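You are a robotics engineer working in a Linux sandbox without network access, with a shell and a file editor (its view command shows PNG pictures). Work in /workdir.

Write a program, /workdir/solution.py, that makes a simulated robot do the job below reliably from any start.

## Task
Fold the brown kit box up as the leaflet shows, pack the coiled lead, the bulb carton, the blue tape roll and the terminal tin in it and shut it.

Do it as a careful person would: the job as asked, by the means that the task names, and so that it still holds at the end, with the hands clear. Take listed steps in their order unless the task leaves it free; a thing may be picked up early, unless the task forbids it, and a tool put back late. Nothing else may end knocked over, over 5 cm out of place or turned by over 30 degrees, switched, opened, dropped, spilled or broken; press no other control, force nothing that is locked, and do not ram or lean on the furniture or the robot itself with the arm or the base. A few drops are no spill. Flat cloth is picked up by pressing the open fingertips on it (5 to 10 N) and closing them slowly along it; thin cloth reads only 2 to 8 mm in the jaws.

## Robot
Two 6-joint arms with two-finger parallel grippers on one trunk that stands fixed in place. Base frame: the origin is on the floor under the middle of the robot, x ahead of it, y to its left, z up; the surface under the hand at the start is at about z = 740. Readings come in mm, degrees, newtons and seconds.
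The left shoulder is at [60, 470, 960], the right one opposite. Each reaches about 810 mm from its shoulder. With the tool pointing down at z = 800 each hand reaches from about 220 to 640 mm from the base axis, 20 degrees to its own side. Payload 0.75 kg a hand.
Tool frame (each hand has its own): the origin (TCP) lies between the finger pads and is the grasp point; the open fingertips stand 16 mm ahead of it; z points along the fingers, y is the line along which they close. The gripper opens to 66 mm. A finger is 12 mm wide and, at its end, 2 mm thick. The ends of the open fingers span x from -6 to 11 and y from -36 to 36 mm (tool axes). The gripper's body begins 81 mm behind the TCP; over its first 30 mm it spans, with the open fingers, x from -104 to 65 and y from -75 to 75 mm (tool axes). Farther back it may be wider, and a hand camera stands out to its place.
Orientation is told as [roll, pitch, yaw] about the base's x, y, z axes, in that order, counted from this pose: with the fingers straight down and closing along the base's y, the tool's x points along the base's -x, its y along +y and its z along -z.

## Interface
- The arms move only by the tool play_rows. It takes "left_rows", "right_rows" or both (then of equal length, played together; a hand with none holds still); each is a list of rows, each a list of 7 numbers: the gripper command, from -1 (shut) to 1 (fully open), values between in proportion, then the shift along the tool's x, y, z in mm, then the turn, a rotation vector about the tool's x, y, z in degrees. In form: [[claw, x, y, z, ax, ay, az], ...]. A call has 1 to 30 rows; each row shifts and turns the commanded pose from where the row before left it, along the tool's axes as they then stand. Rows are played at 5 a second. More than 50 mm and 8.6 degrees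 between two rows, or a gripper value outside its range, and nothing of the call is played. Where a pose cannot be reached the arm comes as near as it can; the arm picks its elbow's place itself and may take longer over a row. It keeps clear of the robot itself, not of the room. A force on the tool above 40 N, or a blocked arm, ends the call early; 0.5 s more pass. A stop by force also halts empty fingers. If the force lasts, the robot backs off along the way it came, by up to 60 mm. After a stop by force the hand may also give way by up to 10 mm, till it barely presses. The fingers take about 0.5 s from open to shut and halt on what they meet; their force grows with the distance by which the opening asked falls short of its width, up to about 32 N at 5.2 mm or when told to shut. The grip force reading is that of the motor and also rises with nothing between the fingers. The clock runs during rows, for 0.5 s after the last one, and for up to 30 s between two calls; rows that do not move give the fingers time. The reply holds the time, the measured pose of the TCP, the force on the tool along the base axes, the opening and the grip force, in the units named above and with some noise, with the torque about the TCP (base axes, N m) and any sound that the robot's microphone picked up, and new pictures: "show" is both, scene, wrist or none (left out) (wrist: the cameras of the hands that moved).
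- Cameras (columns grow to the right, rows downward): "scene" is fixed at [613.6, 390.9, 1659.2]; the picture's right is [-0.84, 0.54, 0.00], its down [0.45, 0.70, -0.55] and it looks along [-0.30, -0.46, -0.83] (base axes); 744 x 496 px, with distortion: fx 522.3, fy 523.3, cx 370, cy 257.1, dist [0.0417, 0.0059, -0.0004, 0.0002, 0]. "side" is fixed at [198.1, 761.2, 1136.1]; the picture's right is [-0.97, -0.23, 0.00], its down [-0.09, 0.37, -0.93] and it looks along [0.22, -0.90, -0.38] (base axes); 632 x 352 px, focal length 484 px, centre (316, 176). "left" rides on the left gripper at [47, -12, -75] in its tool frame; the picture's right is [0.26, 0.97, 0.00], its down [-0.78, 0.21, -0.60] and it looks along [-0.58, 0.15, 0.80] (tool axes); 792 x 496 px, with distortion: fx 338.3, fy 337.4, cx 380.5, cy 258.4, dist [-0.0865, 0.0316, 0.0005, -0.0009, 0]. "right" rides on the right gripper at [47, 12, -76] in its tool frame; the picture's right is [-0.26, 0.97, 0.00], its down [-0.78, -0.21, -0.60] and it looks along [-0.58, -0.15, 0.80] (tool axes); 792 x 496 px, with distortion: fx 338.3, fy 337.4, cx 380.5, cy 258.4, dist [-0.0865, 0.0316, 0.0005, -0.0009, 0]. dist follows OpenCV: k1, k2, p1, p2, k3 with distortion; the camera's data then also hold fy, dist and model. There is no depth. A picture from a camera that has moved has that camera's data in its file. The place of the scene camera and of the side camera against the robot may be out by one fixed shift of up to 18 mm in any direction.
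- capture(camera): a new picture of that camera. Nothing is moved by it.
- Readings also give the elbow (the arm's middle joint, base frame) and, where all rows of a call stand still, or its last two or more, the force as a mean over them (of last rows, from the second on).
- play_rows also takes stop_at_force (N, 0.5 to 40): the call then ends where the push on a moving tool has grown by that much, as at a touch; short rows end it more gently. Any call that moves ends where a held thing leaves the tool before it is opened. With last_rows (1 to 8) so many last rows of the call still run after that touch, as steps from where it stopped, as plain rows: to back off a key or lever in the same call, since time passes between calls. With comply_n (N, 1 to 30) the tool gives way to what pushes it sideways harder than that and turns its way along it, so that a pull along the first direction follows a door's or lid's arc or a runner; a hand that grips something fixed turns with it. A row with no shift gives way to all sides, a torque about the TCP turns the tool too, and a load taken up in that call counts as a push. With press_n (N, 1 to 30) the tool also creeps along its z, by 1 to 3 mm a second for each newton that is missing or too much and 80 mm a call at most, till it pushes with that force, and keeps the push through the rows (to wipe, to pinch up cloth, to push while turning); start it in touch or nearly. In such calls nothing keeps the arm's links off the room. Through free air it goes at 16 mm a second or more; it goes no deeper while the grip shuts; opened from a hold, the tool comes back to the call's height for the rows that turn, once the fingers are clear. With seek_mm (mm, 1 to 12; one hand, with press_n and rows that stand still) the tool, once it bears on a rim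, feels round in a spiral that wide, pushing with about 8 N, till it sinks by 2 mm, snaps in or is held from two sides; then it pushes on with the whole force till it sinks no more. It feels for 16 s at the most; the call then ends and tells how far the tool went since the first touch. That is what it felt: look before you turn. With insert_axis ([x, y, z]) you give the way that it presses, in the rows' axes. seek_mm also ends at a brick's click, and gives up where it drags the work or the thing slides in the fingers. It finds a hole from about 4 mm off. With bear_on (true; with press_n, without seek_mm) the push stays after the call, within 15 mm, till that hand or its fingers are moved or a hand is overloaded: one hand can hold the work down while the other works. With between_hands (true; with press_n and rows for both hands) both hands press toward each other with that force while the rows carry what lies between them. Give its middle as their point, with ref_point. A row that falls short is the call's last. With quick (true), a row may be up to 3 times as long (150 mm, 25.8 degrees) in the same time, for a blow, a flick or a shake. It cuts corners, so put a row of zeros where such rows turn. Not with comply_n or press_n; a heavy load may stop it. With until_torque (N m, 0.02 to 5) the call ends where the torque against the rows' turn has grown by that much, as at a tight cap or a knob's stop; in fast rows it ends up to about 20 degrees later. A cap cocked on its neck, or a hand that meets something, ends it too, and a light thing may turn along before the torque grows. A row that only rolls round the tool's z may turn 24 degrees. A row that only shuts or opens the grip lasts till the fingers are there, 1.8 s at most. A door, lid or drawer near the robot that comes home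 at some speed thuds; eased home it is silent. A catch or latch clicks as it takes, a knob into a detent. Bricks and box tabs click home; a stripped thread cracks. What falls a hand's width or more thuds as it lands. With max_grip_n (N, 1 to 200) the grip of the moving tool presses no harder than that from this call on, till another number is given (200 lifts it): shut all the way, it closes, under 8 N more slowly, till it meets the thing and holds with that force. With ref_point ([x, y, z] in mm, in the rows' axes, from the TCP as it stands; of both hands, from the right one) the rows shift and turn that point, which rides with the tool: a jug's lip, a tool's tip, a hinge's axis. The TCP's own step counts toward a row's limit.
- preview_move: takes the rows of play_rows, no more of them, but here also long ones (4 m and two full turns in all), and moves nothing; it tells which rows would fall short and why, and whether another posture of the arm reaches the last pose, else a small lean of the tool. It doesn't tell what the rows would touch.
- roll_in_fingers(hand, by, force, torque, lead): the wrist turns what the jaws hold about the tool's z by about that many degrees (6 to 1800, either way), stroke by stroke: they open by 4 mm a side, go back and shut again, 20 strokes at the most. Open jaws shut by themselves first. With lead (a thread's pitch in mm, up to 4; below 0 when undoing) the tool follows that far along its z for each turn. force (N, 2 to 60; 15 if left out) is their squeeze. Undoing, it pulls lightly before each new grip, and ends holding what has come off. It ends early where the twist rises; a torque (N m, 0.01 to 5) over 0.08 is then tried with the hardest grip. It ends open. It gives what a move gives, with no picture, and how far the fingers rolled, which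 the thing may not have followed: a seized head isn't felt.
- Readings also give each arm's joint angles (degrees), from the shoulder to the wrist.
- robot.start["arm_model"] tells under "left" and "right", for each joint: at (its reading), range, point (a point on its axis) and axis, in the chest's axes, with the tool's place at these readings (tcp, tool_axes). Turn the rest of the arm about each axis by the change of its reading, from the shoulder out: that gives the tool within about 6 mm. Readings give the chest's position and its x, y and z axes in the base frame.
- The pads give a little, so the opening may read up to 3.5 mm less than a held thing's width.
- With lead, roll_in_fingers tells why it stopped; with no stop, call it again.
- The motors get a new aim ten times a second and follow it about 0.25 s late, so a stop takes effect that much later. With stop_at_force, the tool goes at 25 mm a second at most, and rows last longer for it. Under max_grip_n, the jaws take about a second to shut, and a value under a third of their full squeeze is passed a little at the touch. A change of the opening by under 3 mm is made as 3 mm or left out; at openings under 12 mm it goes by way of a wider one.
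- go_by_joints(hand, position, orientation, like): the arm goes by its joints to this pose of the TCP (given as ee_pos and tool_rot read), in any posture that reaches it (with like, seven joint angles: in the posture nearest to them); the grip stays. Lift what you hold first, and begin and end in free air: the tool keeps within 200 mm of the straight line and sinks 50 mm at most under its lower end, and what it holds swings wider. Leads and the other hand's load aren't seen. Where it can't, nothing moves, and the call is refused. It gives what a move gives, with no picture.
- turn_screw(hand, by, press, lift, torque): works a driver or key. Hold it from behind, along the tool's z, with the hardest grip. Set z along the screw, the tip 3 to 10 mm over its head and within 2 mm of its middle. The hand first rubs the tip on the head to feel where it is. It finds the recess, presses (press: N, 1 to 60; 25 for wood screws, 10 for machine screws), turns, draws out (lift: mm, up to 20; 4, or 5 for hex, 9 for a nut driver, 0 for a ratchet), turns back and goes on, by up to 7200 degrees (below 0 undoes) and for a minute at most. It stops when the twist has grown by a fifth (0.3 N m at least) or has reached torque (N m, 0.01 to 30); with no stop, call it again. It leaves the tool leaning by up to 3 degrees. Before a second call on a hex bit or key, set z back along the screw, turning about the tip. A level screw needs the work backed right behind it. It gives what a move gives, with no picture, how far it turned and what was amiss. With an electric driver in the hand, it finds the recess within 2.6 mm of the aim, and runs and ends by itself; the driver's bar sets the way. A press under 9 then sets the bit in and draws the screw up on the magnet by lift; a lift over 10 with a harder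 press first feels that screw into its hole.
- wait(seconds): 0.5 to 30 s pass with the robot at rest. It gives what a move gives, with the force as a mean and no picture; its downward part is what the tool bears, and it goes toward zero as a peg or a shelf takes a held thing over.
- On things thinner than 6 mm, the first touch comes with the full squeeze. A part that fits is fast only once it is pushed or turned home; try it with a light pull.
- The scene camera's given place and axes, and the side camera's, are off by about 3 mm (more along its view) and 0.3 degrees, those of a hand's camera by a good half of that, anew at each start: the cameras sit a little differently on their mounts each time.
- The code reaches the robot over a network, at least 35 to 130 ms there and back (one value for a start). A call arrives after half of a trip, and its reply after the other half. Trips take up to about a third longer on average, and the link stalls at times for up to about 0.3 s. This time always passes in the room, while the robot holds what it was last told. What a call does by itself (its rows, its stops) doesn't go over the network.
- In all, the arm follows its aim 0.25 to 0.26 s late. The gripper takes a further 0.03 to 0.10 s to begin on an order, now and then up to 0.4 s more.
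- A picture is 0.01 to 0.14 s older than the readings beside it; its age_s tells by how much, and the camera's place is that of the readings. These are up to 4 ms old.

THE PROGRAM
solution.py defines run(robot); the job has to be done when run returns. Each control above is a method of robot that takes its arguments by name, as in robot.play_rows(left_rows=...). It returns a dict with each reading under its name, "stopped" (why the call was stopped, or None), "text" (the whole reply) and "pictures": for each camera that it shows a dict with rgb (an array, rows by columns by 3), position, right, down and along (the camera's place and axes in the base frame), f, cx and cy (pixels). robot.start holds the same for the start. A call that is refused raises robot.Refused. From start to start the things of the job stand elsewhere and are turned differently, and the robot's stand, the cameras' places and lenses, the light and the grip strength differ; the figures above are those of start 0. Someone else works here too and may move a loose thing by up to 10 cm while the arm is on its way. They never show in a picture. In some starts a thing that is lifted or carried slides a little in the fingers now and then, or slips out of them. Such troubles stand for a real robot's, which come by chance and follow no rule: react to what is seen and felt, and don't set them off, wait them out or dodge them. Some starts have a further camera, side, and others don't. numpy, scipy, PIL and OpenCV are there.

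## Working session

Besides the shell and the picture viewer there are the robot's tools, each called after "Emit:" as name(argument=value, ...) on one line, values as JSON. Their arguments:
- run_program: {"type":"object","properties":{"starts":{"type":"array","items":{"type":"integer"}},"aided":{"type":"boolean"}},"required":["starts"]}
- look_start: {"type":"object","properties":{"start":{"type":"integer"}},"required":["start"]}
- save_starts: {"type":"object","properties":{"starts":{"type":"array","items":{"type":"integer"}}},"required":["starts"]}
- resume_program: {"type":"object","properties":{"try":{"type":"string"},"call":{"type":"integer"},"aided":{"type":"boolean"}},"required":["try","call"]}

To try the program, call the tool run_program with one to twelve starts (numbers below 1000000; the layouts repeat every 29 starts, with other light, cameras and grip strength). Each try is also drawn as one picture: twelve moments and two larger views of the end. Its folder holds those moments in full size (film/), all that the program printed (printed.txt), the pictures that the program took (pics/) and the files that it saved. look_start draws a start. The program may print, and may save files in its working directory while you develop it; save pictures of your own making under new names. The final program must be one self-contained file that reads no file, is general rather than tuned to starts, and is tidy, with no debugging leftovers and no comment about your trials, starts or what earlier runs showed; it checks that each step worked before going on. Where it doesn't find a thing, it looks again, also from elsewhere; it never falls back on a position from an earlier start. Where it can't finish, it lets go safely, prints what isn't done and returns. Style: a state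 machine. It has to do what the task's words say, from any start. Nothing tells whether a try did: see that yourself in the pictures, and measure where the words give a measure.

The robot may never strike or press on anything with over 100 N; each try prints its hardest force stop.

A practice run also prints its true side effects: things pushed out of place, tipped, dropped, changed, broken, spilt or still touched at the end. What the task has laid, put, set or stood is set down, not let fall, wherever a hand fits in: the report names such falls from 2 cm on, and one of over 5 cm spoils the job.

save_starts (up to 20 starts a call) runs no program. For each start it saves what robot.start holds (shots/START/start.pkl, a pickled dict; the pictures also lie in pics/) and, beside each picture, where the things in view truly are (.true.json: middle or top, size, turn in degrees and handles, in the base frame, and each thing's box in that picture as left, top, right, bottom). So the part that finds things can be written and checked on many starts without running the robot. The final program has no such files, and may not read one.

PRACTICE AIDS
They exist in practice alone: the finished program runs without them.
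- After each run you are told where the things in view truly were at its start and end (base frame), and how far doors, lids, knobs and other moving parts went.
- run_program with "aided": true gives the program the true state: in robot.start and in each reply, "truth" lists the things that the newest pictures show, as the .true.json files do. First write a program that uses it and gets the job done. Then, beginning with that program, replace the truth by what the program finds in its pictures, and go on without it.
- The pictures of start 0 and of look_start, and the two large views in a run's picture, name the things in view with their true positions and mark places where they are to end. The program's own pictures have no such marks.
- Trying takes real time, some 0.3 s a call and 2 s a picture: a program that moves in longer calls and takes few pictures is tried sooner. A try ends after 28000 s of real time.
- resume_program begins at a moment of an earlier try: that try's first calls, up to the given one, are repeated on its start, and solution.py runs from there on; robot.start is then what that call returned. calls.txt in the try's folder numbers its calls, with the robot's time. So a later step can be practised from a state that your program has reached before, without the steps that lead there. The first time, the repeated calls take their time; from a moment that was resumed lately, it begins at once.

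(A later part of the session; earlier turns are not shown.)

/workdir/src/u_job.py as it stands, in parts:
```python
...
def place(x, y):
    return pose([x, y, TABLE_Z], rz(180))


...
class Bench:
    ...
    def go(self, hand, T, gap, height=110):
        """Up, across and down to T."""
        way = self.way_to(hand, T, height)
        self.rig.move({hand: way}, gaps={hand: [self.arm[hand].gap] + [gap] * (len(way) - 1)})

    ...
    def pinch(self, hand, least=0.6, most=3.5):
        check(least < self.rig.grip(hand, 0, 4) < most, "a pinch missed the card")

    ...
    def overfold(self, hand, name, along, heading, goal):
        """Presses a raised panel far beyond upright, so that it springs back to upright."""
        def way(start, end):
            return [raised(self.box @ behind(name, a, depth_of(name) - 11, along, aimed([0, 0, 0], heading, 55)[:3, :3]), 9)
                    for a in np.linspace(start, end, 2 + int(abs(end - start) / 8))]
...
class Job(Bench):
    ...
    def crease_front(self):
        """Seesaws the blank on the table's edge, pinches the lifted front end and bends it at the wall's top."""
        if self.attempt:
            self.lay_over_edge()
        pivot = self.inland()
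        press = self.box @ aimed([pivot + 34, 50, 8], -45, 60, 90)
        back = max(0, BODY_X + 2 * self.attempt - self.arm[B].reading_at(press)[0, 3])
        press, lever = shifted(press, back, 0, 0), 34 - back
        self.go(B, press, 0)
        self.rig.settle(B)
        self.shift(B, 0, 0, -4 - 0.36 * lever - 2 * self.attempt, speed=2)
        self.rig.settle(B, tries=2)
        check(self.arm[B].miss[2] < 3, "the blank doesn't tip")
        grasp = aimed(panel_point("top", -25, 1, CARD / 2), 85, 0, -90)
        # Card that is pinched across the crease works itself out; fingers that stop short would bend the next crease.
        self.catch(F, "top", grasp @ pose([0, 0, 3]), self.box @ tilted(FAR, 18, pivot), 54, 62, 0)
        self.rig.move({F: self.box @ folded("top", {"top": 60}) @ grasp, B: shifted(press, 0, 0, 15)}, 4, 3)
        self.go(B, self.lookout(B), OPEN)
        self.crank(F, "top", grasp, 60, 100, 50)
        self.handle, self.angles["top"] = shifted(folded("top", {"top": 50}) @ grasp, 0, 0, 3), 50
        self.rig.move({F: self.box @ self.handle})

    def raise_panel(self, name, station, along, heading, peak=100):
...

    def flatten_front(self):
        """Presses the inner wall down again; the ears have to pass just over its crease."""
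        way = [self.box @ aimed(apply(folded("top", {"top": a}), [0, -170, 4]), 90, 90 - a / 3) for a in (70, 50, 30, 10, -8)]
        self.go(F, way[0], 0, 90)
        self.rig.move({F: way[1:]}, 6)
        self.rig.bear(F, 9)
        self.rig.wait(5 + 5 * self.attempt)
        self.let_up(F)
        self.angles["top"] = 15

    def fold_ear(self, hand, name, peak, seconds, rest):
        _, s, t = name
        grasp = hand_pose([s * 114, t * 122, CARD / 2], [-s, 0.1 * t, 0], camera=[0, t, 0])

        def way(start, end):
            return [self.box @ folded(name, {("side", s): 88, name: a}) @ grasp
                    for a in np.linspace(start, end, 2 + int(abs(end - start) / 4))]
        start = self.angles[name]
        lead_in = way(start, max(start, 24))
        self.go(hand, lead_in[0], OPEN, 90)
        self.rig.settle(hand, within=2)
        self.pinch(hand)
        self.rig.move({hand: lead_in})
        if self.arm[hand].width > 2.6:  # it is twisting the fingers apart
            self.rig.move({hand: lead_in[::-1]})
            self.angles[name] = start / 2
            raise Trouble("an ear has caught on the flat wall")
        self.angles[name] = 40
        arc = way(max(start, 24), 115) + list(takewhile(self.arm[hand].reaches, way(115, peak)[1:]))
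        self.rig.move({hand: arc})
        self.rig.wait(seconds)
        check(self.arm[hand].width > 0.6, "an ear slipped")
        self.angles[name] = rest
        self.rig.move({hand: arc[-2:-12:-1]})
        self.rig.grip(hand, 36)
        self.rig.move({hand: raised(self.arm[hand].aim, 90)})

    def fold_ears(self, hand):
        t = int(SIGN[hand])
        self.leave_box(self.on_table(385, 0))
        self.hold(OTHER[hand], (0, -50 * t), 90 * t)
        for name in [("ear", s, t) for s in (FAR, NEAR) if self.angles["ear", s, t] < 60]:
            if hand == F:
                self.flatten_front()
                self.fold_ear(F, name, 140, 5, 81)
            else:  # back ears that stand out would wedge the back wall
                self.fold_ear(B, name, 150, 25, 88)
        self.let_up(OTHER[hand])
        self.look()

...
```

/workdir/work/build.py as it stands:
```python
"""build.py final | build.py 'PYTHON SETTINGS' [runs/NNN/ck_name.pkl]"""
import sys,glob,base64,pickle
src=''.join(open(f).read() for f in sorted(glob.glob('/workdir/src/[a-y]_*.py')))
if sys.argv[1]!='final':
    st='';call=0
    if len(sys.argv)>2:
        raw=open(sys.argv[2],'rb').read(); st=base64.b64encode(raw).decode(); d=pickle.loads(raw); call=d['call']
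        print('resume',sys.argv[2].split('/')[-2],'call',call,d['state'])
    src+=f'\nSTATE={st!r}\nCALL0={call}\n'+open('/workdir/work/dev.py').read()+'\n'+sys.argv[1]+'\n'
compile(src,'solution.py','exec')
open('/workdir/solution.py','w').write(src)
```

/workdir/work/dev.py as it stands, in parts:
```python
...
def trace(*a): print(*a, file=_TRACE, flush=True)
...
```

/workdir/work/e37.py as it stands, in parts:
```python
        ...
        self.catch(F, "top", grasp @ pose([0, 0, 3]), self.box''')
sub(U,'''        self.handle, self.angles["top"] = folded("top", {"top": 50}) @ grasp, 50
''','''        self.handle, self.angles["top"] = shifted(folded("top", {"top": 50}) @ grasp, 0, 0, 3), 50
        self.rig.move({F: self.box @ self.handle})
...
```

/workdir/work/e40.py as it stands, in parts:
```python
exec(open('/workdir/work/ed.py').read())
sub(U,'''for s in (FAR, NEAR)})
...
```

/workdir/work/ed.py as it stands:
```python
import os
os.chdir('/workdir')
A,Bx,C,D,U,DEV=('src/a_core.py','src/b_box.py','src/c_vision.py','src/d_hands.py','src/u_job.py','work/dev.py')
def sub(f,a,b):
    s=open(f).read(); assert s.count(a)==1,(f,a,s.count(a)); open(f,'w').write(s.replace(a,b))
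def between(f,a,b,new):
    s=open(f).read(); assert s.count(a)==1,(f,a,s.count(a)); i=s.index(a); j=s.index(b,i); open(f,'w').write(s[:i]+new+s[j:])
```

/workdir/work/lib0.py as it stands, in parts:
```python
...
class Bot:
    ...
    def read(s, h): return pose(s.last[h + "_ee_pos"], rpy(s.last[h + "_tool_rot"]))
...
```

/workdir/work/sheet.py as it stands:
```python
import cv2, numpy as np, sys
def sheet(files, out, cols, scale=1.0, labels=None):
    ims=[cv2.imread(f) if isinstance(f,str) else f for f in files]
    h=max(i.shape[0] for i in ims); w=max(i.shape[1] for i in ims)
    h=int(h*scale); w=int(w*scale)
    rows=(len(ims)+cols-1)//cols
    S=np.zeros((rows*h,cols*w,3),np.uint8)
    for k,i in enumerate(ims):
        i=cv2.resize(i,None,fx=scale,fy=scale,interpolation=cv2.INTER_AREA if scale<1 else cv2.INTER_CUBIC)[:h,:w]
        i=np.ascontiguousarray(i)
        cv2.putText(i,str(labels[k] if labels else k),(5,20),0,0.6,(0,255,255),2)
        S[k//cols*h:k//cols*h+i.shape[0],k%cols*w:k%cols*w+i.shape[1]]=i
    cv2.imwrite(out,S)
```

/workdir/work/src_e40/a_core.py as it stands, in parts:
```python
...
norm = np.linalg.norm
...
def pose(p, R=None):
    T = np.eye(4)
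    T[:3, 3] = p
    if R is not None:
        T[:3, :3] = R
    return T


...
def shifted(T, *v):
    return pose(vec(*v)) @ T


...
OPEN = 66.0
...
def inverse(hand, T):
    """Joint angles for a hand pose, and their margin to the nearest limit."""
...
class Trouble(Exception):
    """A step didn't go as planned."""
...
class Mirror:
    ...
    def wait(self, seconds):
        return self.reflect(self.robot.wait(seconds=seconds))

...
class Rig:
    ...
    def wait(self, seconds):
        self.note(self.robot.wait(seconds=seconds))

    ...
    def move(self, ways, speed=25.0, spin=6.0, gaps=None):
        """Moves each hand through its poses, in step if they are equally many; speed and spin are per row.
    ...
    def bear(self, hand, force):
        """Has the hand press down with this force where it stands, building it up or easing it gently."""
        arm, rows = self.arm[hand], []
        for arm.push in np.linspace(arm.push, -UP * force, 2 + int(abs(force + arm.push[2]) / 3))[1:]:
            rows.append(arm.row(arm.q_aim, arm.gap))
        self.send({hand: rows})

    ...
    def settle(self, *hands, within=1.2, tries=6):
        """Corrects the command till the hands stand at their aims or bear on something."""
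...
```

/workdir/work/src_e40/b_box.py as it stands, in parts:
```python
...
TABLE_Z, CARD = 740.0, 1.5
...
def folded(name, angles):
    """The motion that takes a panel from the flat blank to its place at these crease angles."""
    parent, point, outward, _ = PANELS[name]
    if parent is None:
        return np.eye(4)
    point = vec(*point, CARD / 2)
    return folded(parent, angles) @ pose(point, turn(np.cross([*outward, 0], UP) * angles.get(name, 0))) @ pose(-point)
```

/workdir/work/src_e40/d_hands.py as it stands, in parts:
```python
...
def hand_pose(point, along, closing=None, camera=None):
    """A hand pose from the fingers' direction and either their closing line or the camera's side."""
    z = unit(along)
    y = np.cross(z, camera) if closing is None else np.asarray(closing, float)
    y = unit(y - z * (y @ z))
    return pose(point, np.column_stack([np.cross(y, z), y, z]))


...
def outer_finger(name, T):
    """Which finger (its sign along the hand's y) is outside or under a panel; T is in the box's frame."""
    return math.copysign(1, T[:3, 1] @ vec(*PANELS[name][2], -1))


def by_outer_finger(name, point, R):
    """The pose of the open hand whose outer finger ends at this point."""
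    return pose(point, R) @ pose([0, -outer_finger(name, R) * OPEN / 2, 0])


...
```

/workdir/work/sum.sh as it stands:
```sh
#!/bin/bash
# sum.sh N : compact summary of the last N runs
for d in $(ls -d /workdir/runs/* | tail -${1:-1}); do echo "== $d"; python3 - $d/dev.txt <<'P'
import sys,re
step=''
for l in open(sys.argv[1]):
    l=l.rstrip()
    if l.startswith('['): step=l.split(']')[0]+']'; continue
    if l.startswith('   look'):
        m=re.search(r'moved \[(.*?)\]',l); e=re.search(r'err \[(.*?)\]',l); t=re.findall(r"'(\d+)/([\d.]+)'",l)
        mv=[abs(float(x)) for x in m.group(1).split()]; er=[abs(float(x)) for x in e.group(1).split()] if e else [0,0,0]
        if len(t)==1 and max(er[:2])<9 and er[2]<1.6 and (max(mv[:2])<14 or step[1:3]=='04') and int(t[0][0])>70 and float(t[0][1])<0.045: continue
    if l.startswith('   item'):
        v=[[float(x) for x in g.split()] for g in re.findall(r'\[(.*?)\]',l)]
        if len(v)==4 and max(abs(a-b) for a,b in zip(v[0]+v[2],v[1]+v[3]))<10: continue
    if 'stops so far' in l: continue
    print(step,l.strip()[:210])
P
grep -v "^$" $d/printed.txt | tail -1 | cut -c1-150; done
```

```bash
cd /workdir; bash work/sum.sh 12 | cut -c1-200 | grep -v "cal \|edge" | head -50; awk '/^\[08/,/^\[09_2/' runs/064_start100/trace.txt | grep "fold_ear\|look \|flatten" | grep -v "settle\|views\|\.go" | cut -c1-170
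```

```text
== /workdir/runs/064_start100
[08 @171 323s] look 180: moved [ 0.2 -0.1  0. ] err [ 3.4  0.6 -0.4] Sf~47 Sn~46 ['278/0.005', '278/0.005'] | Sf=46? Sn=46? front=7 top=43
[08 @171 323s] look 208: moved [-1.  -2.2  0.9] err [ 3.5  0.4 -0.5] Sf~95 Sn~88 ['348/0.004', '346/0.004'] | Sf=95 Sn=88 EfF=-36 EnF=-14 EfB=-38 EnB=-14 front=7 top=43
[09 @208 409s] TROUBLE 225 an ear has caught on the flat wall ['<lambda>', 'fold_ears']
[09_1 @234 462s] TROUBLE 258 an ear has caught on the flat wall ['<lambda>', 'fold_ears']
[09_2 @267 522s] TROUBLE 285 an ear has caught on the flat wall ['<lambda>', 'fold_ears']
[09_3 @294 581s] TROUBLE 314 an ear has caught on the flat wall ['<lambda>', 'fold_ears']
[09_4 @323 647s] TROUBLE 343 an ear has caught on the flat wall ['<lambda>', 'fold_ears']
[09_4 @323 647s] END 350 722s Sf=88 Sn=88 EfF=-3 EnF=-13 EfB=-38 EnB=-13 front=4 top=15 lead [  21.1 -400.4] carton [ -66.4 -376.3] roll [-239.8 -189.7] tin [-91.7 437.5]
Not done: fold the front ears in; fold the back ears in; roll the front wall in; raise the far wing; raise the near wing; raise the flap; stand the wi
== /workdir/runs/064_start104
[08 @176 340s] look 185: moved [-0.1  0.9  0.1] err [ 1.6 -1.8  0.5] Sf~49 Sn~45 ['308/0.006', '308/0.006'] | Sf=47? Sn=47? top=44
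[08 @176 340s] look 213: moved [-2.7 -3.4 -0.1] err [ 1.9 -2.2  0.4] Sf~92 Sn~89 ['374/0.008', '373/0.008'] | Sf=91 Sn=89 EfF=-26 EnF=-17 EfB=-26 EnB=-17 top=43
[11 @296 665s] STOPPED 321 stopped in row 3 (left hand): the held thing left the tool; the commanded pose is now the measured one
[11 @296 665s] TEXT 327 heard: click, click
[15 @384 859s] look 390: moved [-0.4  0.7  0. ] err [ 3.2 -1.5  0.2] Wf~50 Wn~46 ['413/0.010', '409/0.010'] | Sf=90? Sn=90 EfF=90 EnF=90 EfB=88? EnB=84? front=90 top=85 inner=94 flap=58 Wf=47 Wn=47
[15 @384 859s] look 415: moved [-1.4  1.9 -0.5] err [ 2.8 -1.5  0.7] Wf~92 Wn~92 ['445/0.011', '445/0.011'] | Sf=90? Sn=90 EfF=90 EnF=90 EfB=88? EnB=84 front=90 top=85 inner=94 flap=58 Wf=91 Wn=92
[20 @512 1103s] look 517: moved [-0.   0.  -0.1] err [ 2.7 -1.5  0.1] flap~60 ['368/0.010', '368/0.010'] | Sf=90 Sn=90 EfF=90 EnF=90 EfB=88 EnB=84 front=90 top=85 inner=94 flap=58 Wf=91 Wn=92
[21 @534 1163s] look 591: moved [-1.6 -2.2 -0.2] err [ 2.  -1.4  0.3] lid~89 ['467/0.016', '466/0.016'] | Sf=90 Sn=90 EfF=90 EnF=90 EfB=90 EnB=90 front=90 top=90 inner=90 back=88 lid=92 flap=86 Wf=90 
[21 @534 1163s] END 591 1291s Sf=90 Sn=90 EfF=90 EnF=90 EfB=90 EnB=90 front=90 top=90 inner=90 back=88 lid=92 flap=86 Wf=90 Wn=92 lead [-31. -33.] carton [ 39. -31.] roll [-30.  34.] tin [33. 40.]
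== /workdir/runs/064_start106
[03 @38 101s] item blue tape roll [ 517.9 -357. ] true [ 507. -365.] -> [ 519.8 -440.8] true [ 509. -446.]
[03 @38 101s] item coiled lead [ 503.6 -178.7] true [ 504. -192.] -> [ 443.2 -479.5] true [ 433. -485.]
[03 @38 101s] item bulb carton [622.8 -31.2] true [616. -38.] -> [ 599.9 -479.2] true [ 588. -485.]
[08 @196 373s] look 205: moved [-0.1  0.3  0.1] err [-6.8 -6.7  0.2] Sf~49 Sn~43 ['288/0.005', '288/0.005'] | Sn=47? Sf=46? top=45
[08 @196 373s] look 236: moved [-4.9 -1.5 -1.3] err [-6.5 -6.4  0.8] Sf~90 Sn~88 ['339/0.005', '339/0.005'] | Sn=88 Sf=90 EnF=-13 EfF=-21 EnB=-13 EfB=-20 top=44
[11 @308 687s] TEXT 333 heard: click, click
[15 @396 879s] look 402: moved [0.2 0.5 0. ] err [-5.3 -5.3  0.7] Wf~48 Wn~45 ['396/0.007', '396/0.007'] | Sn=90 Sf=90? EnF=90 EfF=90 EnB=85? EfB=89? front=90 top=84 inner=96 flap=58 Wn=46 Wf=47
[15 @396 879s] look 427: moved [-3.4  3.8 -1.2] err [-5.6 -5.5  0.6] Wf~91 Wn~92 ['429/0.009', '434/0.009'] | Sn=89 Sf=90? EnF=90 EfF=90 EnB=85 EfB=89? front=90 top=84 inner=96 flap=58 Wn=92 Wf=91
[16 @427 962s] item coiled lead [ 443.2 -479.5] true [ 433. -485.] -> [412.2  33.7] true [405.  27.]
[17 @470 1029s] item bulb carton [ 599.9 -479.2] true [ 588. -485.] -> [343.8  29.5] true [338.  25.]
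[18 @495 1067s] item blue tape roll [ 519.8 -440.8] true [ 509. -446.] -> [412.6 -35.4] true [406. -40.]
[20 @540 1139s] look 544: moved [-0.2 -0.1  0. ] err [-6.6 -5.3  1.1] flap~58 ['388/0.009', '387/0.009'] | Sn=89 Sf=90 EnF=90 EfF=90 EnB=85 EfB=89? front=90 top=84 inner=95 flap=58 Wn=92 Wf=91
[21 @563 1194s] look 617: moved [-0.5  1.4  0.1] err [-7.7 -4.7  0.9] lid~91 ['391/0.013', '392/0.013'] | Sn=91 Sf=91 EnF=90 EfF=90 EnB=90 EfB=90 front=90 top=84 inner=95 back=88 lid=93 flap=87 Wn=91 
[21 @563 1194s] END 617 1317s Sn=91 Sf=91 EnF=90 EfF=90 EnB=90 EfB=90 front=90 top=84 inner=95 back=88 lid=93 flap=87 Wn=91 Wf=90 lead [-29.6 -32.5] carton [ 37.5 -28.7] roll [-31.3  37.6] tin [30.6 3
== /workdir/runs/064_start112
[03 @35 96s] item blue tape roll [528.1 293.9] true [519. 298.] -> [559.  379.1] true [548. 383.]
[03 @35 96s] item bulb carton [666.  183.7] true [659. 187.] -> [601.9 460. ] true [591. 465.]
[08 @218 388s] look 227: moved [ 0.4 -0.   0.1] err [-5.7  1.  -0.6] Sf~50 Sn~44 ['289/0.006', '289/0.006'] | Sf=47? Sn=46? top=44
[08 @218 388s] look 258: moved [-3.3 -3.8 -0.1] err [-5.9  1.2 -0.8] Sf~95 Sn~88 ['387/0.006', '387/0.006'] | Sf=95 Sn=88 EfF=-37 EnF=-13 EfB=-40 EnB=-13 top=44
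[11 @338 709s] STOPPED 361 stopped in row 3 (left hand): the held thing left the tool; the commanded pose is now the measured one
[11 @338 709s] TEXT 369 heard: click, click
[15 @427 902s] look 433: moved [-0.5  0.6 -0.1] err [-5.9  1.9 -1. ] Wf~48 Wn~45 ['406/0.008', '404/0.008'] | Sf=90? Sn=90 EfF=90 EnF=90 EfB=88? EnB=85? front=90 top=84 inner=96 flap=58 Wf=47 Wn=46
[15 @427 902s] look 459: moved [-1.2  0.7 -0.4] err [-6.1  1.5 -0.4] Wf~92 Wn~90 ['434/0.009', '433/0.009'] | Sf=90? Sn=90 EfF=90 EnF=90 EfB=88? EnB=85 front=90 top=84 inner=96 flap=58 Wf=92 Wn=90
[17 @488 1039s] item bulb carton [601.9 460. ] true [591. 465.] -> [343.7  26.2] true [337.  29.]
[18 @507 1072s] item blue tape roll [559.  379.1] true [548. 383.] -> [410.2 -34.4] true [405. -32.]
[20 @552 1144s] look 557: moved [-0.5  0.1 -0.2] err [-5.2  2.4 -1. ] flap~58 ['349/0.008', '349/0.008'] | Sf=90 Sn=90 EfF=90 EnF=90 EfB=88 EnB=85 front=90 top=84 inner=95 flap=58 Wf=92 Wn=90
[21 @573 1202s] look 627: moved [-0.1 -0.8  0.1] err [-5.6  1.8 -0.7] lid~89 ['427/0.013', '428/0.013'] | Sf=90 Sn=89 EfF=90 EnF=90 EfB=90 EnB=90 front=90 top=85 inner=95 back=88 lid=91 flap=87 Wf=91 
[21 @573 1202s] END 627 1327s Sf=90 Sn=89 EfF=90 EnF=90 EfB=90 EnB=90 front=90 top=85 inner=95 back=88 lid=91 flap=87 Wf=91 Wn=90 lead [-31.4 -25.5] carton [ 37.5 -27.7] roll [-29.4  35.5] tin [34.7 3
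== /workdir/runs/064_start114
   look 174: moved [-2.8 -0.2  0.5] err [ 3.2  0.8 -0.5] ['115/0.004'] | Sf=46 Sn=46 front=7 top=43
   look 180: moved [ 0.2 -0.1  0. ] err [ 3.4  0.6 -0.4] Sf~47 Sn~46 ['278/0.005', '278/0.005'] | Sf=46? Sn=46? front=7 top=43
   look 208: moved [-1.  -2.2  0.9] err [ 3.5  0.4 -0.5] Sf~95 Sn~88 ['348/0.004', '346/0.004'] | Sf=95 Sn=88 EfF=-36 EnF=-14 EfB=-38 EnB=-14 front=7 top=43
  211 fold_ears.hold | B [-0.3 49.1  4.3] m[-0.3 -0.9  2.8] w0.0
  212 fold_ears.hold.bear | B [-1.3 48.4  3.7] m[-1.3 -1.6  2.2] w0.0
  214 fold_ears.flatten_front | F [  -1.1 -167.7    3.7] m[-1.1  2.5  4.1] w0.0
  215 fold_ears.flatten_front.bear | F [  -1.1 -168.1    2. ] m[-1.1  2.   2.4] w0.0
  217 fold_ears.flatten_front.let_up.bear | F [  -1.2 -168.2    2.1] m[-1.2  2.   2.6] w0.0
  218 fold_ears.flatten_front.let_up.shift | F [  -3.5 -165.9   23.5] m[-3.5  4.3  4. ] w0.0
  223 fold_ears.fold_ear.pinch.grip | F [-104.8 -120.5   29. ] m[-1.6 -1.9  1. ] w1.4
  224 fold_ears.fold_ear | F [ -80.8 -129.9   29.3] m[ -9.6 -11.3   0.2] w5.6
  225 fold_ears.fold_ear | F [-105.9 -119.5   27.1] m[-2.7 -0.9 -0.9] w1.4
   TROUBLE 225 an ear has caught on the flat wall ['<lambda>', 'fold_ears']
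   look 234: moved [-3.9 -1.4  0.3] err [ 2.5 -0.  -0.2] ['404/0.005'] | Sf=88 Sn=88 EfF=-23 EnF=-14 EfB=-38 EnB=-14 front=5 top=15
  241 fold_ears.hold | B [-1.6 48.5  4.2] m[-1.6 -1.5  2.7] w0.0
  242 fold_ears.hold.bear | B [-1.8 48.3  3.7] m[-1.8 -1.7  2.2] w0.0
  244 fold_ears.flatten_front | F [  -2.1 -168.4    2.7] m[-2.1  1.7  3.1] w0.0
  245 fold_ears.flatten_front.bear | F [  -2.1 -168.2    2. ] m[-2.1  1.9  2.4] w0.0
  247 fold_ears.flatten_front.let_up.bear | F [  -2.2 -168.3    2. ] m[-2.2  1.9  2.5] w0.0
  248 fold_ears.flatten_front.let_up.shift | F [  -3.9 -166.3   24.1] m[-3.9  3.9  4.6] w0.0
  256 fold_ears.fold_ear.pinch.grip | F [ -96.  -120.6   28.8] m[-0.6  0.5  0.6] w1.4
  257 fold_ears.fold_ear | F [ -78.1 -127.8   29.3] m[-6.9 -9.2  0.2] w5.6
  258 fold_ears.fold_ear | F [ -96.  -121.4   28.4] m[-0.6 -0.3  0.2] w1.4
   TROUBLE 258 an ear has caught on the flat wall ['<lambda>', 'fold_ears']
   look 267: moved [-3.2 -1.1  0.6] err [ 3.4 -0.4 -0.6] ['387/0.005'] | Sf=88 Sn=88 EfF=-4 EnF=-14 EfB=-38 EnB=-14 front=5 top=15
```

```bash
cd /workdir; sed -i "s/if len(t)==1 and/if len(t) in (1,2) and len(set(x[0][:1] for x in t))<3 and/; s/if 'stops so far' in l: continue/if 'stops so far' in l or 'click' in l or 'held thing left' in l or l.startswith('END'): continue/; s/for a,b in zip(v\[0\]+v\[2\],v\[1\]+v\[3\]))<10/for a,b in zip(v[0]+v[2],v[1]+v[3]))<15/" work/sum.sh; for r in 100 114; do awk '/^\[05/,/^\[09/' runs/064_start$r/trace.txt | grep "look \|crank | F\|carry_box |\|crease_front |" | sed 's/err.*|//' | cut -c1-110; done; for d in runs/058* runs/064*; do echo -n "$(basename $d | cut -c10-) $(awk '/^\[06/,/^\[10/' $d/dev.txt | grep -o "front=[0-9]*" | tr -d 'front=' | tr '\n' ' ')| "; done
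```

```text
  137 crease_front | F [ -28.6 -136.5    6.6] m[-3.6  2.3  5. ] w6.2 | B [103.5  50.5  21.8] m[-0.3  0.7 -1.2]
  139 crease_front.crank | F [ -25.7 -137.3    3.7] m[-0.7  1.6  2.1] w1.7
  140 crease_front | F [ -25.7 -137.8    6.4] m[-0.7  1.2  1.9] w1.7
  141 raise_panel.carry_box | F [ -34.1 -117.4    6.2] m[-1.6  2.3  1.7] w1.7
   look 143: moved [ 0.5  2.8 -0.4]  front=4 top=45
   look 155: moved [-1.  -3.4 -0.5]  Sf=47 front=5 top=45
  156 raise_panel.carry_box | F [-151.3 -172.4    6.9] m[0.6 3.7 2.3] w1.7
   look 158: moved [ 5.2  3.5 -0.7]  Sf=47 front=5 top=44
   look 171: moved [-2.8 -1.3  0.6]  Sf=46 Sn=47 front=7 top=42
  172 stand_up.leave_box.carry_box | F [  50.7 -126.2    8.2] m[-2.7  1.9  3.6] w1.7
   look 174: moved [-2.8 -0.2  0.5]  Sf=46 Sn=46 front=7 top=43
   look 180: moved [ 0.2 -0.1  0. ]  Sf=46? Sn=46? front=7 top=43
   look 208: moved [-1.  -2.2  0.9]  Sf=95 Sn=88 EfF=-36 EnF=-14 EfB=-38 EnB=-14 front=7 top=43
  147 crease_front | F [ -27.6 -136.     6.1] m[-2.6  2.8  4.5] w3.8 | B [108.9  52.4  19.9] m[ 1.6  2.4 -3.1]
  149 crease_front.crank | F [ -23.8 -135.4    3.6] m[1.2 3.5 2.1] w1.6
  150 crease_front | F [ -22.9 -136.4    5.6] m[2.1 2.6 1.1] w1.6
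  151 raise_panel.carry_box | F [ -35.2 -114.6    5.8] m[1.1 3.3 1.3] w1.6
   look 153: moved [ 2.6  3.6 -0.3]  front=4 top=45
   look 166: moved [-1.5 -1.4 -0.8]  Sf=47 top=47
  167 raise_panel.carry_box | F [-144.9 -176.3    4.5] m[ 4.9  6.2 -0. ] w1.6
   look 169: moved [ 9.3  2.7 -0.6]  Sf=47 top=47
  170 raise_panel.carry_box | F [ -32.4 -139.1    4.2] m[ 6.7  8.7 -0.3] w1.7
   look 172: moved [ 5.   2.4 -1.3]  Sf=47 top=47
   look 185: moved [-8.1 -2.5  1.7]  Sn=46 Sf=46 top=47
  186 stand_up.leave_box.carry_box | F [  52.4 -127.7    5.2] m[-0.5  2.4  0.6] w1.6
   look 188: moved [-6.7 -2.5  1.2]  Sn=46 Sf=46 top=47
  189 stand_up.leave_box.carry_box | F [ -20.7 -136.8    5.1] m[1.2 1.8 0.6] w1.6
   look 191: moved [ 1.8 -0.3 -0.2]  Sn=46 Sf=46 top=47
   look 197: moved [-0.   0.2  0. ]  Sn=46? Sf=46? top=45
   look 229: moved [-2.2 -2.1 -0.2]  Sn=88 Sf=96 EnF=-13 EfF=-42 EnB=-13 EfB=-42 top=44
111 | 74 | 76 | 84 | 86 | 87 | 88 | 89 | 92 | 93 | 96 | 100 4 5 5 7 7 7 7 5 5 5 5 4 | 104 3 | 106 | 112 3 3 | 114 4 | 115 4 3 3 | 90 4 3 4 3 3 | 91 | 94 | 95 | 97 3 3 | 98 | 
```

```bash
cd /workdir; cat > work/e41.py <<'P'
exec(open('/workdir/work/ed.py').read())
sub(U,'''shifted(folded("top", {"top": 50}) @ grasp, 0, 0, 3), 50
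        self.rig.move({F: self.box @ self.handle})
''','''folded("top", {"top": 50}) @ grasp, 50
''')
between(U,"        def way(start, end):\n            return [self.box @ folded(name, {(\"side\", s): 88","        self.rig.move({hand: arc})\n        self.rig.wait(seconds)",'''        def way(*keys):
            """Through these angles of the side and the ear."""
            return [self.box @ folded(name, {("side", s): side, name: ear}) @ grasp for a, b in zip(keys, keys[1:])
                    for side, ear in np.linspace(a, b, 2 + int(norm(np.subtract(a, b)) / 4))]
        start = self.angles[name]
        over = (88, max(start, 24))
        if hand == F and start < 0 and LEAN:  # with the side leaning in, the ear presses the flat wall's edge down
            lead_in = way((88, start), (LEAN, -10), (LEAN, 5), (105, 10), over)
        else:
            lead_in = way((88, start), over)
        self.go(hand, lead_in[0], OPEN, 90)
        self.rig.settle(hand, within=2)
        self.pinch(hand)
        self.rig.move({hand: lead_in})
        if self.arm[hand].width > 2.6:  # it is twisting the fingers apart
            self.rig.move({hand: lead_in[::-1]})
            self.angles[name] = start / 2
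            raise Trouble("an ear has caught on the flat wall")
        self.angles[name] = 40
        arc = way(over, (88, 115)) + list(takewhile(self.arm[hand].reaches, way((88, 115), (88, peak))[1:]))
''')
P
python3 work/e41.py; cat > /tmp/t2.py <<'P'
exec(open('/workdir/work/env.py').read())
for bx in (360,385,410):
  for by in (-20,20):
    for s in (-1,1):
        name=('ear',s,-1);t=-1
        grasp = hand_pose([s * 114, t * 122, CARD / 2], [-s, 0.1 * t, 0], camera=[0, t, 0])
        out=[]
        for side in (88,110,120,130,140):
            q,m=inverse('left',place(bx,by)@folded(name,{('side',s):side,name:-5})@grasp); out.append(f'{m:.0f}/{q[4]:.0f}')
        print(bx,by,s,out)
P
cd work;  PYTHONPATH=$PYTHONPATH:. python3 /tmp/t2.py
```

```text
360 -20 -1 ['16/74', '27/51', '28/45', '28/45', '25/49']
360 -20 1 ['37/54', '28/73', '22/83', '14/93', '6/104']
360 20 -1 ['22/68', '32/45', '33/40', '32/41', '29/46']
360 20 1 ['41/49', '32/68', '26/78', '20/89', '12/99']
385 -20 -1 ['11/79', '24/52', '26/46', '26/44', '24/48']
385 -20 1 ['35/55', '25/75', '19/86', '11/97', '1/110']
385 20 -1 ['18/72', '29/47', '31/41', '30/40', '28/45']
385 20 1 ['40/51', '30/71', '24/82', '16/93', '8/104']
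410 -20 -1 ['4/86', '21/54', '23/47', '24/44', '22/47']
410 -20 1 ['33/57', '22/79', '15/90', '6/103', '-7/118']
410 20 -1 ['13/77', '26/48', '28/41', '28/40', '26/44']
410 20 1 ['38/52', '27/74', '21/85', '13/97', '3/110']
```

```bash
cd /workdir; python3 work/build.py 'LEAN=128; STOP="fold the back ears in"; HALT=True; SNAP={"fold_ear"}' runs/064_start100/ck_09.pkl
```

```text
resume 064_start100 call 208 fold the front ears in
```

Emit:
resume_program(try="064_start100", call=208, aided=true)

```text
start 100: the program ran to its end; ended at 455 s after 28 calls; force stops 0; side effects: kit box is still touched; kit box left front ear is still touched; picture: runs/065_start100/film.png
truly, at the start (base frame, mm): brown kit box middle [369.0, -23.0, 741.0], turned 164.0 degrees; coiled lead middle [321.0, 221.0, 750.0], turned -133.0 degrees; brown kit box inside top [368.0, -24.0, 742.0], turned 164.0 degrees; bulb carton middle [486.0, 324.0, 754.0], turned -127.0 degrees; blue tape roll middle [628.0, 218.0, 749.0], turned 144.0 degrees; terminal tin middle [506.0, -420.0, 750.0], turned -24.0 degrees; brown kit box right back ear middle [230.0, -99.0, 741.0], turned to 0.0 degrees (shut 90.0, open 0.0); brown kit box back wall middle [338.0, -131.0, 741.0], turned to -0.0 degrees (shut 90.0, open 0.0); brown kit box right side middle [260.0, 8.0, 741.0], turned to -0.0 degrees (shut 90.0, open 0.0); brown kit box inner wall middle [415.0, 140.0, 741.0], turned to -0.0 degrees (shut 90.0, open 0.0); brown kit box wall top middle [408.0, 113.0, 741.0], turned to -0.0 degrees (shut 90.0, open 0.0); brown kit box right lid wing middle [208.0, -209.0, 741.0], turned to 0.0 degrees (shut 90.0, open 0.0); brown kit box front wall middle [400.0,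 85.0, 741.0], turned to -0.0 degrees (shut 90.0, open 0.0); brown kit box right front ear middle [292.0, 116.0, 741.0], turned to -0.0 degrees (shut 90.0, open 0.0); brown kit box lid middle [308.0, -234.0, 741.0], turned to -0.0 degrees (shut 90.0, open 0.0); brown kit box left back ear middle [446.0, -161.0, 741.0], turned to 0.0 degrees (shut 90.0, open 0.0)
truly, at the end (base frame, mm): brown kit box middle [389.0, 3.0, 741.0], turned -177.0 degrees; coiled lead middle [353.0, 410.0, 750.0], turned -100.0 degrees; brown kit box inside top [389.0, 2.0, 742.0], turned -177.0 degrees; bulb carton middle [442.0, 392.0, 754.0], turned -120.0 degrees; blue tape roll middle [628.0, 218.0, 749.0], turned 144.0 degrees; terminal tin middle [524.0, -418.0, 750.0], turned -24.0 degrees; brown kit box left front ear middle [483.0, 117.0, 767.0], turned to -26.1 degrees (shut 90.0, open 0.0); brown kit box back wall middle [395.0, -109.0, 741.0], turned to 0.1 degrees (shut 90.0, open 0.0); brown kit box right side middle [302.0, -1.0, 768.0], turned to 88.2 degrees (shut 90.0, open 0.0); brown kit box left side middle [476.0, 7.0, 768.0], turned to 88.2 degrees (shut 90.0, open 0.0); brown kit box right back ear middle [301.0, -112.0, 767.0], turned to -13.5 degrees (shut 90.0, open 0.0); brown kit box front wall middle [383.0, 115.0, 743.0], turned to 4.6 degrees (shut 90.0, open 0.0); brown kit box wall top middle [382.0, 144.0, 747.0], turned to 15.5 degrees (shut 90.0, open 0.0); brown kit box left back ear middle [499.0, -97.0, 767.0], turned to -38.5 degrees (shut 90.0, open 0.0); brown kit box inner wall middle [381.0, 171.0, 756.0], turned to -1.0 degrees (shut 90.0, open 0.0); brown kit box lid middle [400.0, -216.0, 741.0], turned to -0.1 degrees (shut 90.0, open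 0.0)
truly, parts that move: brown kit box right back ear turns from 90 (shut) to 0 (open) degrees: 0 at the start, -28.6 to 0 on the way, -13.5 at the end; brown kit box back wall turns from 90 (shut) to 0 (open) degrees: -0 at the start, -0.4 to 4.8 on the way, 0.1 at the end; brown kit box right side turns from 90 (shut) to 0 (open) degrees: -0 at the start, -13.4 to 148.4 on the way, 88.2 at the end; brown kit box inner wall turns from 90 (shut) to 0 (open) degrees: -0 at the start, -3.9 to 4.1 on the way, -1 at the end; brown kit box wall top turns from 90 (shut) to 0 (open) degrees: -0 at the start, -0.1 to 52.4 on the way, 15.5 at the end; brown kit box right lid wing turns from 90 (shut) to 0 (open) degrees: 0 at the start, 0 to 0.1 on the way, 0.1 at the end; brown kit box front wall turns from 90 (shut) to 0 (open) degrees: -0 at the start, -0.1 to 8.9 on the way, 4.6 at the end; brown kit box right front ear turns from 90 (shut) to 0 (open) degrees: -0 at the start, -28.7 to 1.1 on the way, -13.6 at the end
```

```bash
cd /workdir; cat > work/t.sh <<'P'
#!/bin/bash
# t.sh INCLUDE [SED] : last run's trace
d=$(ls -d /workdir/runs/* | tail -1); grep -v "settle\|views_from\|release_all\|stops so far" $d/trace.txt | awk '/^ *true/{printf " %s",$0; next} {printf "\n%s",$0}' | grep "$1\|TROUBLE\|STOPPED\|look " | sed "s/tilt 0//; ${2:-s/xxxx//}" | sed 's/  */ /g' | cut -c1-190
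P
bash work/t.sh "fold_ear\b" 's/fold_ears.//; s/E[fn]B=[-0-9?]* *//g'
```

```text
 222 fold_ear.go | F [-104.5 -116.8 29.8] m[-1.2 1.8 1.8] w66.1 true [-4.5 -2.4 0.5] Sf=95 Sn=88 EfF=-36 EnF=-14? front=5 top=15
 227 fold_ear.pinch.grip | F [-104.5 -119.8 30.4] m[-1.2 -1.2 2.4] w1.4 true [-4.5 -2.4 0.5] tilt 1 Sf=90 Sn=88 EfF=-24 EnF=-14? front=5 top=16
 229 fold_ear | F [ -78.4 -127.1 28.9] m[-7.1 -7.9 0.6] w4.5 true [-1.5 -2.5 2.5] Sf=89 Sn=88 EnF=-14? top=15
 231 fold_ear | F [ -78.7 -127.3 29. ] m[-7.5 -8.7 -0.1] w5.0 true [-0.5 -2.5 3.5] Sf=86 Sn=88 EnF=-14? top=15
 233 fold_ear | F [-101. -119.3 29. ] m[-0.3 -0.4 0.1] w1.4 true [-5.5 -0.4 1.5] Sf=92 Sn=88 EfF=-25 EnF=-14? front=5 top=16
 235 fold_ear | F [-104.1 -118.5 28.3] m[-0.9 0.1 0.3] w1.4 true [-5.5 -0.4 1.5] Sf=88 Sn=88 EfF=-26 EnF=-14? front=5 top=16
 TROUBLE 236 an ear has caught on the flat wall ['<lambda>', ']
```

```bash
cd /workdir; cat > work/e42.py <<'P'
exec(open('/workdir/work/ed.py').read())
between(U,"    def flatten_front(self):","        self.rig.move({hand: arc})\n        self.rig.wait(seconds)",'''    def lead_ear(self, name):
        """One finger holds the creased front panels down while the other pushes a front ear in over their edge."""
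        def stroke(*keys):
            self.rig.move({F: [key(*k) for k in keys]}, 6, 5, {F: [k[0] for k in keys]})

        def key(gap, x, y, z, side, ear):
            R = ear_grasp(name, side, ear)[:3, :3]
            return self.box @ by_outer_finger(("side", name[1]), [name[1] * x, y, z], R, gap)
        self.go(F, key(OPEN, 128, -110, 38, 102, -37), OPEN, 100)
        self.rig.settle(F, within=2)
        stroke((OPEN, 108, -118, 12, 102, -37))
        self.rig.bear(F, 4)
        stroke((OPEN, 68, -120, 12, 102, -37))
        self.rig.bear(F, 0)
        stroke((44, 68, -119, 26, 95, -25), (24, 70, -119, 28, 88, 0), (12, 74, -120, 28, 88, 24))
        self.angles.update({"top": 35})

    def fold_ear(self, hand, name, peak, seconds, rest):
        def way(start, end):
            return [self.box @ ear_grasp(name, 88, a) for a in np.linspace(start, end, 2 + int(abs(end - start) / 4))]
        start = self.angles[name]
        if hand == F and start < 20:
            self.lead_ear(name)
            start = 24
        else:
            self.go(hand, way(start, 115)[0], OPEN, 90)
        self.rig.settle(hand, within=2)
        self.pinch(hand)
        self.angles[name] = 40
        arc = way(start, 115) + list(takewhile(self.arm[hand].reaches, way(115, peak)[1:]))
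''')
sub(U,"                self.flatten_front()\n","")
sub(D,'''def by_outer_finger(name, point, R):
    """The pose of the open hand whose outer finger ends at this point."""
    return pose(point, R) @ pose([0, -outer_finger(name, R) * OPEN / 2, 0])
''','''def by_outer_finger(name, point, R, gap=OPEN):
    """The pose of the open hand whose outer finger ends at this point."""
    return pose(point, R) @ pose([0, -outer_finger(name, R) * gap / 2, 0])


def ear_grasp(name, side, ear):
    """The hand pose that pinches an ear from above, at these angles of its side and of itself."""
    _, s, t = name
    return folded(name, {("side", s): side, name: ear}) @ hand_pose([s * 114, t * 122, CARD / 2], [-s, 0.1 * t, 0], camera=[0, t, 0])
''')
P
python3 work/e42.py;  python3 work/build.py 'STOP="fold the back ears in"; HALT=True; SNAP={"fold_ear"}' runs/064_start100/ck_09.pkl
```

```text
resume 064_start100 call 208 fold the front ears in
```

Emit:
resume_program(try="064_start100", call=208, aided=true)

```text
start 100: the program ran to its end; ended at 501 s after 65 calls; force stops 0; side effects: none; picture: runs/066_start100/film.png
truly, at the start (base frame, mm): brown kit box middle [369.0, -23.0, 741.0], turned 164.0 degrees; coiled lead middle [321.0, 221.0, 750.0], turned -133.0 degrees; brown kit box inside top [368.0, -24.0, 742.0], turned 164.0 degrees; bulb carton middle [486.0, 324.0, 754.0], turned -127.0 degrees; blue tape roll middle [628.0, 218.0, 749.0], turned 144.0 degrees; terminal tin middle [506.0, -420.0, 750.0], turned -24.0 degrees; brown kit box right back ear middle [230.0, -99.0, 741.0], turned to 0.0 degrees (shut 90.0, open 0.0); brown kit box back wall middle [338.0, -131.0, 741.0], turned to -0.0 degrees (shut 90.0, open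 0.0); brown kit box right side middle [260.0, 8.0, 741.0], turned to -0.0 degrees (shut 90.0, open 0.0); brown kit box inner wall middle [415.0, 140.0, 741.0], turned to -0.0 degrees (shut 90.0, open 0.0); brown kit box wall top middle [408.0, 113.0, 741.0], turned to -0.0 degrees (shut 90.0, open 0.0); brown kit box right lid wing middle [208.0, -209.0, 741.0], turned to 0.0 degrees (shut 90.0, open 0.0); brown kit box front wall middle [400.0, 85.0, 741.0], turned to -0.0 degrees (shut 90.0, open 0.0); brown kit box right front ear middle [292.0, 116.0, 741.0], turned to -0.0 degrees (shut 90.0, open 0.0); brown kit box lid middle [308.0, -234.0, 741.0], turned to -0.0 degrees (shut 90.0, open 0.0); brown kit box left back ear middle [446.0, -161.0, 741.0], turned to 0.0 degrees (shut 90.0, open 0.0)
truly, at the end (base frame, mm): brown kit box middle [393.0, 6.0, 741.0], turned -178.0 degrees; coiled lead middle [353.0, 410.0, 750.0], turned -100.0 degrees; brown kit box inside top [393.0, 4.0, 742.0], turned -178.0 degrees; bulb carton middle [442.0, 392.0, 754.0], turned -120.0 degrees; blue tape roll middle [628.0, 218.0, 749.0], turned 144.0 degrees; terminal tin middle [524.0, -418.0, 750.0], turned -24.0 degrees; brown kit box right front ear middle [331.0, 91.0, 769.0], turned to 82.1 degrees (shut 90.0, open 0.0); brown kit box right back ear middle [302.0, -108.0, 767.0], turned to -13.5 degrees (shut 90.0, open 0.0); brown kit box inner wall middle [388.0, 174.0, 756.0], turned to -1.1 degrees (shut 90.0, open 0.0); brown kit box wall top middle [388.0, 146.0, 747.0], turned to 15.1 degrees (shut 90.0, open 0.0); brown kit box left front ear middle [451.0, 97.0, 771.0], turned to 76.3 degrees (shut 90.0, open 0.0); brown kit box front wall middle [389.0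, 118.0, 743.0], turned to 4.7 degrees (shut 90.0, open 0.0); brown kit box back wall middle [396.0, -106.0, 741.0], turned to 0.0 degrees (shut 90.0, open 0.0); brown kit box lid middle [399.0, -214.0, 741.0], turned to -0.0 degrees (shut 90.0, open 0.0); brown kit box right lid wing middle [297.0, -220.0, 741.0], turned to 0.1 degrees (shut 90.0, open 0.0); brown kit box left back ear middle [500.0, -98.0, 765.0], turned to -30.6 degrees (shut 90.0, open 0.0)
truly, parts that move: brown kit box right back ear turns from 90 (shut) to 0 (open) degrees: 0 at the start, -13.6 to 0 on the way, -13.5 at the end; brown kit box back wall turns from 90 (shut) to 0 (open) degrees: -0 at the start, -0.7 to 0.4 on the way, 0 at the end; brown kit box right side turns from 90 (shut) to 0 (open) degrees: -0 at the start, -0 to 105.3 on the way, 86.5 at the end; brown kit box inner wall turns from 90 (shut) to 0 (open) degrees: -0 at the start, -3 to 0.6 on the way, -1.1 at the end; brown kit box wall top turns from 90 (shut) to 0 (open) degrees: -0 at the start, -0 to 42.7 on the way, 15.1 at the end; brown kit box right lid wing turns from 90 (shut) to 0 (open) degrees: 0 at the start, 0 to 0.1 on the way, 0.1 at the end; brown kit box front wall turns from 90 (shut) to 0 (open) degrees: -0 at the start, -0.2 to 6.8 on the way, 4.7 at the end; brown kit box right front ear turns from 90 (shut) to 0 (open) degrees: -0 at the start, -13.6 to 140.5 on the way, 82.1 at the end
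```

```bash
cd /workdir; bash work/t.sh "fold_ear\b" 's/fold_ears.//; s/E[fn]B=[-0-9?]* *//g'
```

```text
 215 fold_ear.lead_ear.go | F [-102.4 -127.9 34.8] m[-0.2 2. 2.2] w65.8 true [-5.5 -3.4 0.5] Sf=95 Sn=88 EfF=-36 EnF=-14? front=7 top=43
 218 fold_ear.lead_ear.stroke | F [ -88.5 -137.9 13.1] m[-6.3 -0.1 6.5] w65.5 true [-5.5 -3.4 0.5] Sf=95 Sn=88 EfF=-32 EnF=-14? top=18 inner=-3
 220 fold_ear.lead_ear.bear | F [ -87.4 -137.8 12.3] m[-5.2 0. 5.8] w65.5 true [-5.5 -3.4 0.5] Sf=95 Sn=88 EfF=-29 EnF=-14? top=15 inner=-3
 222 fold_ear.lead_ear.stroke | F [ -51.6 -147.1 9.4] m[-9.4 -7.2 2.9] w65.8 true [-1.6 -5.5 2.5] Sf=116 Sn=88 EnF=-14 
 224 fold_ear.lead_ear.bear | F [ -51.4 -147.2 9.5] m[-9.2 -7.3 3. ] w66.1 true [-1.6 -5.5 2.5] Sf=116 Sn=88 EnF=-14 
 226 fold_ear.lead_ear.stroke | F [ -68.5 -116. 29.3] m[0. 1.6 1.1] w11.2 true [ 1.4 -6.6 4.5] Sf=94 Sn=88 EfF=3 EnF=-14? top=16
 228 fold_ear.pinch.grip | F [ -68.6 -115.4 29.6] m[-0.1 2.1 1.4] w1.4 true [ 1.4 -6.6 4.5] Sf=87 Sn=88 EfF=20 EnF=-14? top=17
 230 fold_ear | F [-75.3 -72.8 31.3] m[-15.2 -18.8 1.9] w2.0 true [-6.5 -1.4 2.5] Sf=80 Sn=88 EfF=128 EnF=-14? front=5 top=18
 232 fold_ear | F [-77.6 -71. 31.5] m[-15.7 -18.5 2.1] w2.2 true [-7.5 -0.3 2.5] Sf=79 Sn=88 EfF=131 EnF=-14? front=5 top=18
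 235 fold_ear | F [-63.9 -83.7 31.4] m[-15. -10.1 1.6] w1.4 true [-5.5 -0.4 4.5] Sf=83 Sn=88 EfF=100 EnF=-14? front=5 top=18
 237 fold_ear.grip | F [-50.5 -72.3 32.2] m[-1.7 1.3 2.3] w36.4 true [-5.5 -0.4 4.5] Sf=83 Sn=88 EfF=88 EnF=-14 front=5 top=18
 239 fold_ear | F [-50.5 -71.7 92.9] m[-1.6 1.9 2.9] w36.4 true [-5.5 -0.4 4.5] Sf=83 Sn=88 EfF=77 EnF=-14? front=5 top=18
 241 fold_ear.lead_ear.go | F [ 99.6 -128.8 35.1] m[-2.6 1.1 2.6] w65.8 true [-5.5 -1.4 4.5] Sf=83 Sn=88 EfF=77 EnF=-14 front=5 top=18
 244 fold_ear.lead_ear.stroke | F [ 86.7 -133.7 9. ] m[4.5 4.1 2.5] w65.2 true [-5.5 -1.4 4.5] Sf=83 Sn=92 EfF=77 EnF=-7 
 246 fold_ear.lead_ear.bear | F [ 86.4 -133.7 8.7] m[4.2 4.2 2.2] w65.0 true [-5.5 -1.4 4.5] Sf=83 Sn=92 EfF=77 EnF=-7 
 248 fold_ear.lead_ear.stroke | F [ 55.6 -132.4 8.5] m[13.4 7.4 2. ] w64.7 true [-15.4 2.9 -0.5] Sf=83 Sn=105 EfF=76 EnF=-8 
 250 fold_ear.lead_ear.bear | F [ 53.9 -132.4 8.8] m[11.7 7.4 2.3] w65.2 true [-15.4 2.9 -0.5] Sf=83 Sn=105 EfF=76 EnF=-8 
 252 fold_ear.lead_ear.stroke | F [ 66. -116.9 29.3] m[-2.5 0.7 1.1] w11.2 true [-16.4 2.9 -1.5] Sf=83 Sn=88 EfF=76 EnF=4 top=14
 255 fold_ear.pinch.grip | F [ 67.4 -116.8 29.9] m[-1.1 0.8 1.7] w1.7 true [-9.5 -2.3 0.5] Sf=83 Sn=86 EfF=76 EnF=22 front=4 top=15
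 257 fold_ear | F [ 56.4 -58.3 29.9] m[-3.7 -4.3 0.5] w1.4 true [-9.5 -2.3 0.5] Sf=83 Sn=86 EfF=76 EnF=137 front=4 top=15
 259 fold_ear | F [ 57.9 -56.8 29.7] m[-4. -4.3 0.3] w1.4 true [-9.5 -2.3 0.5] Sf=83 Sn=87 EfF=76 EnF=140 front=4 top=15
 262 fold_ear | F [ 45.9 -75.5 30.3] m[-3. -1.8 0.4] w1.4 true [-9.5 -2.3 0.5] Sf=83 Sn=87 EfF=76 EnF=103 front=4 top=15
 264 fold_ear.grip | F [ 45.8 -75.4 30.3] m[-3. -1.7 0.4] w36.4 true [-9.5 -2.3 0.5] Sf=83 Sn=87 EfF=76 EnF=82 front=4 top=15
 266 fold_ear | F [ 46. -72.6 93.1] m[-2.9 1.1 3.1] w36.4 true [-9.5 -2.3 0.5] Sf=83 Sn=86 EfF=76 EnF=82 front=4 top=15
 look 273: moved [-6.2 -3. 0.1] err [ 3.3 0.3 -0.4] ['371/0.005'] | Sf=83 Sn=86 EfF=76 EnF=82 front=5 top=15
```

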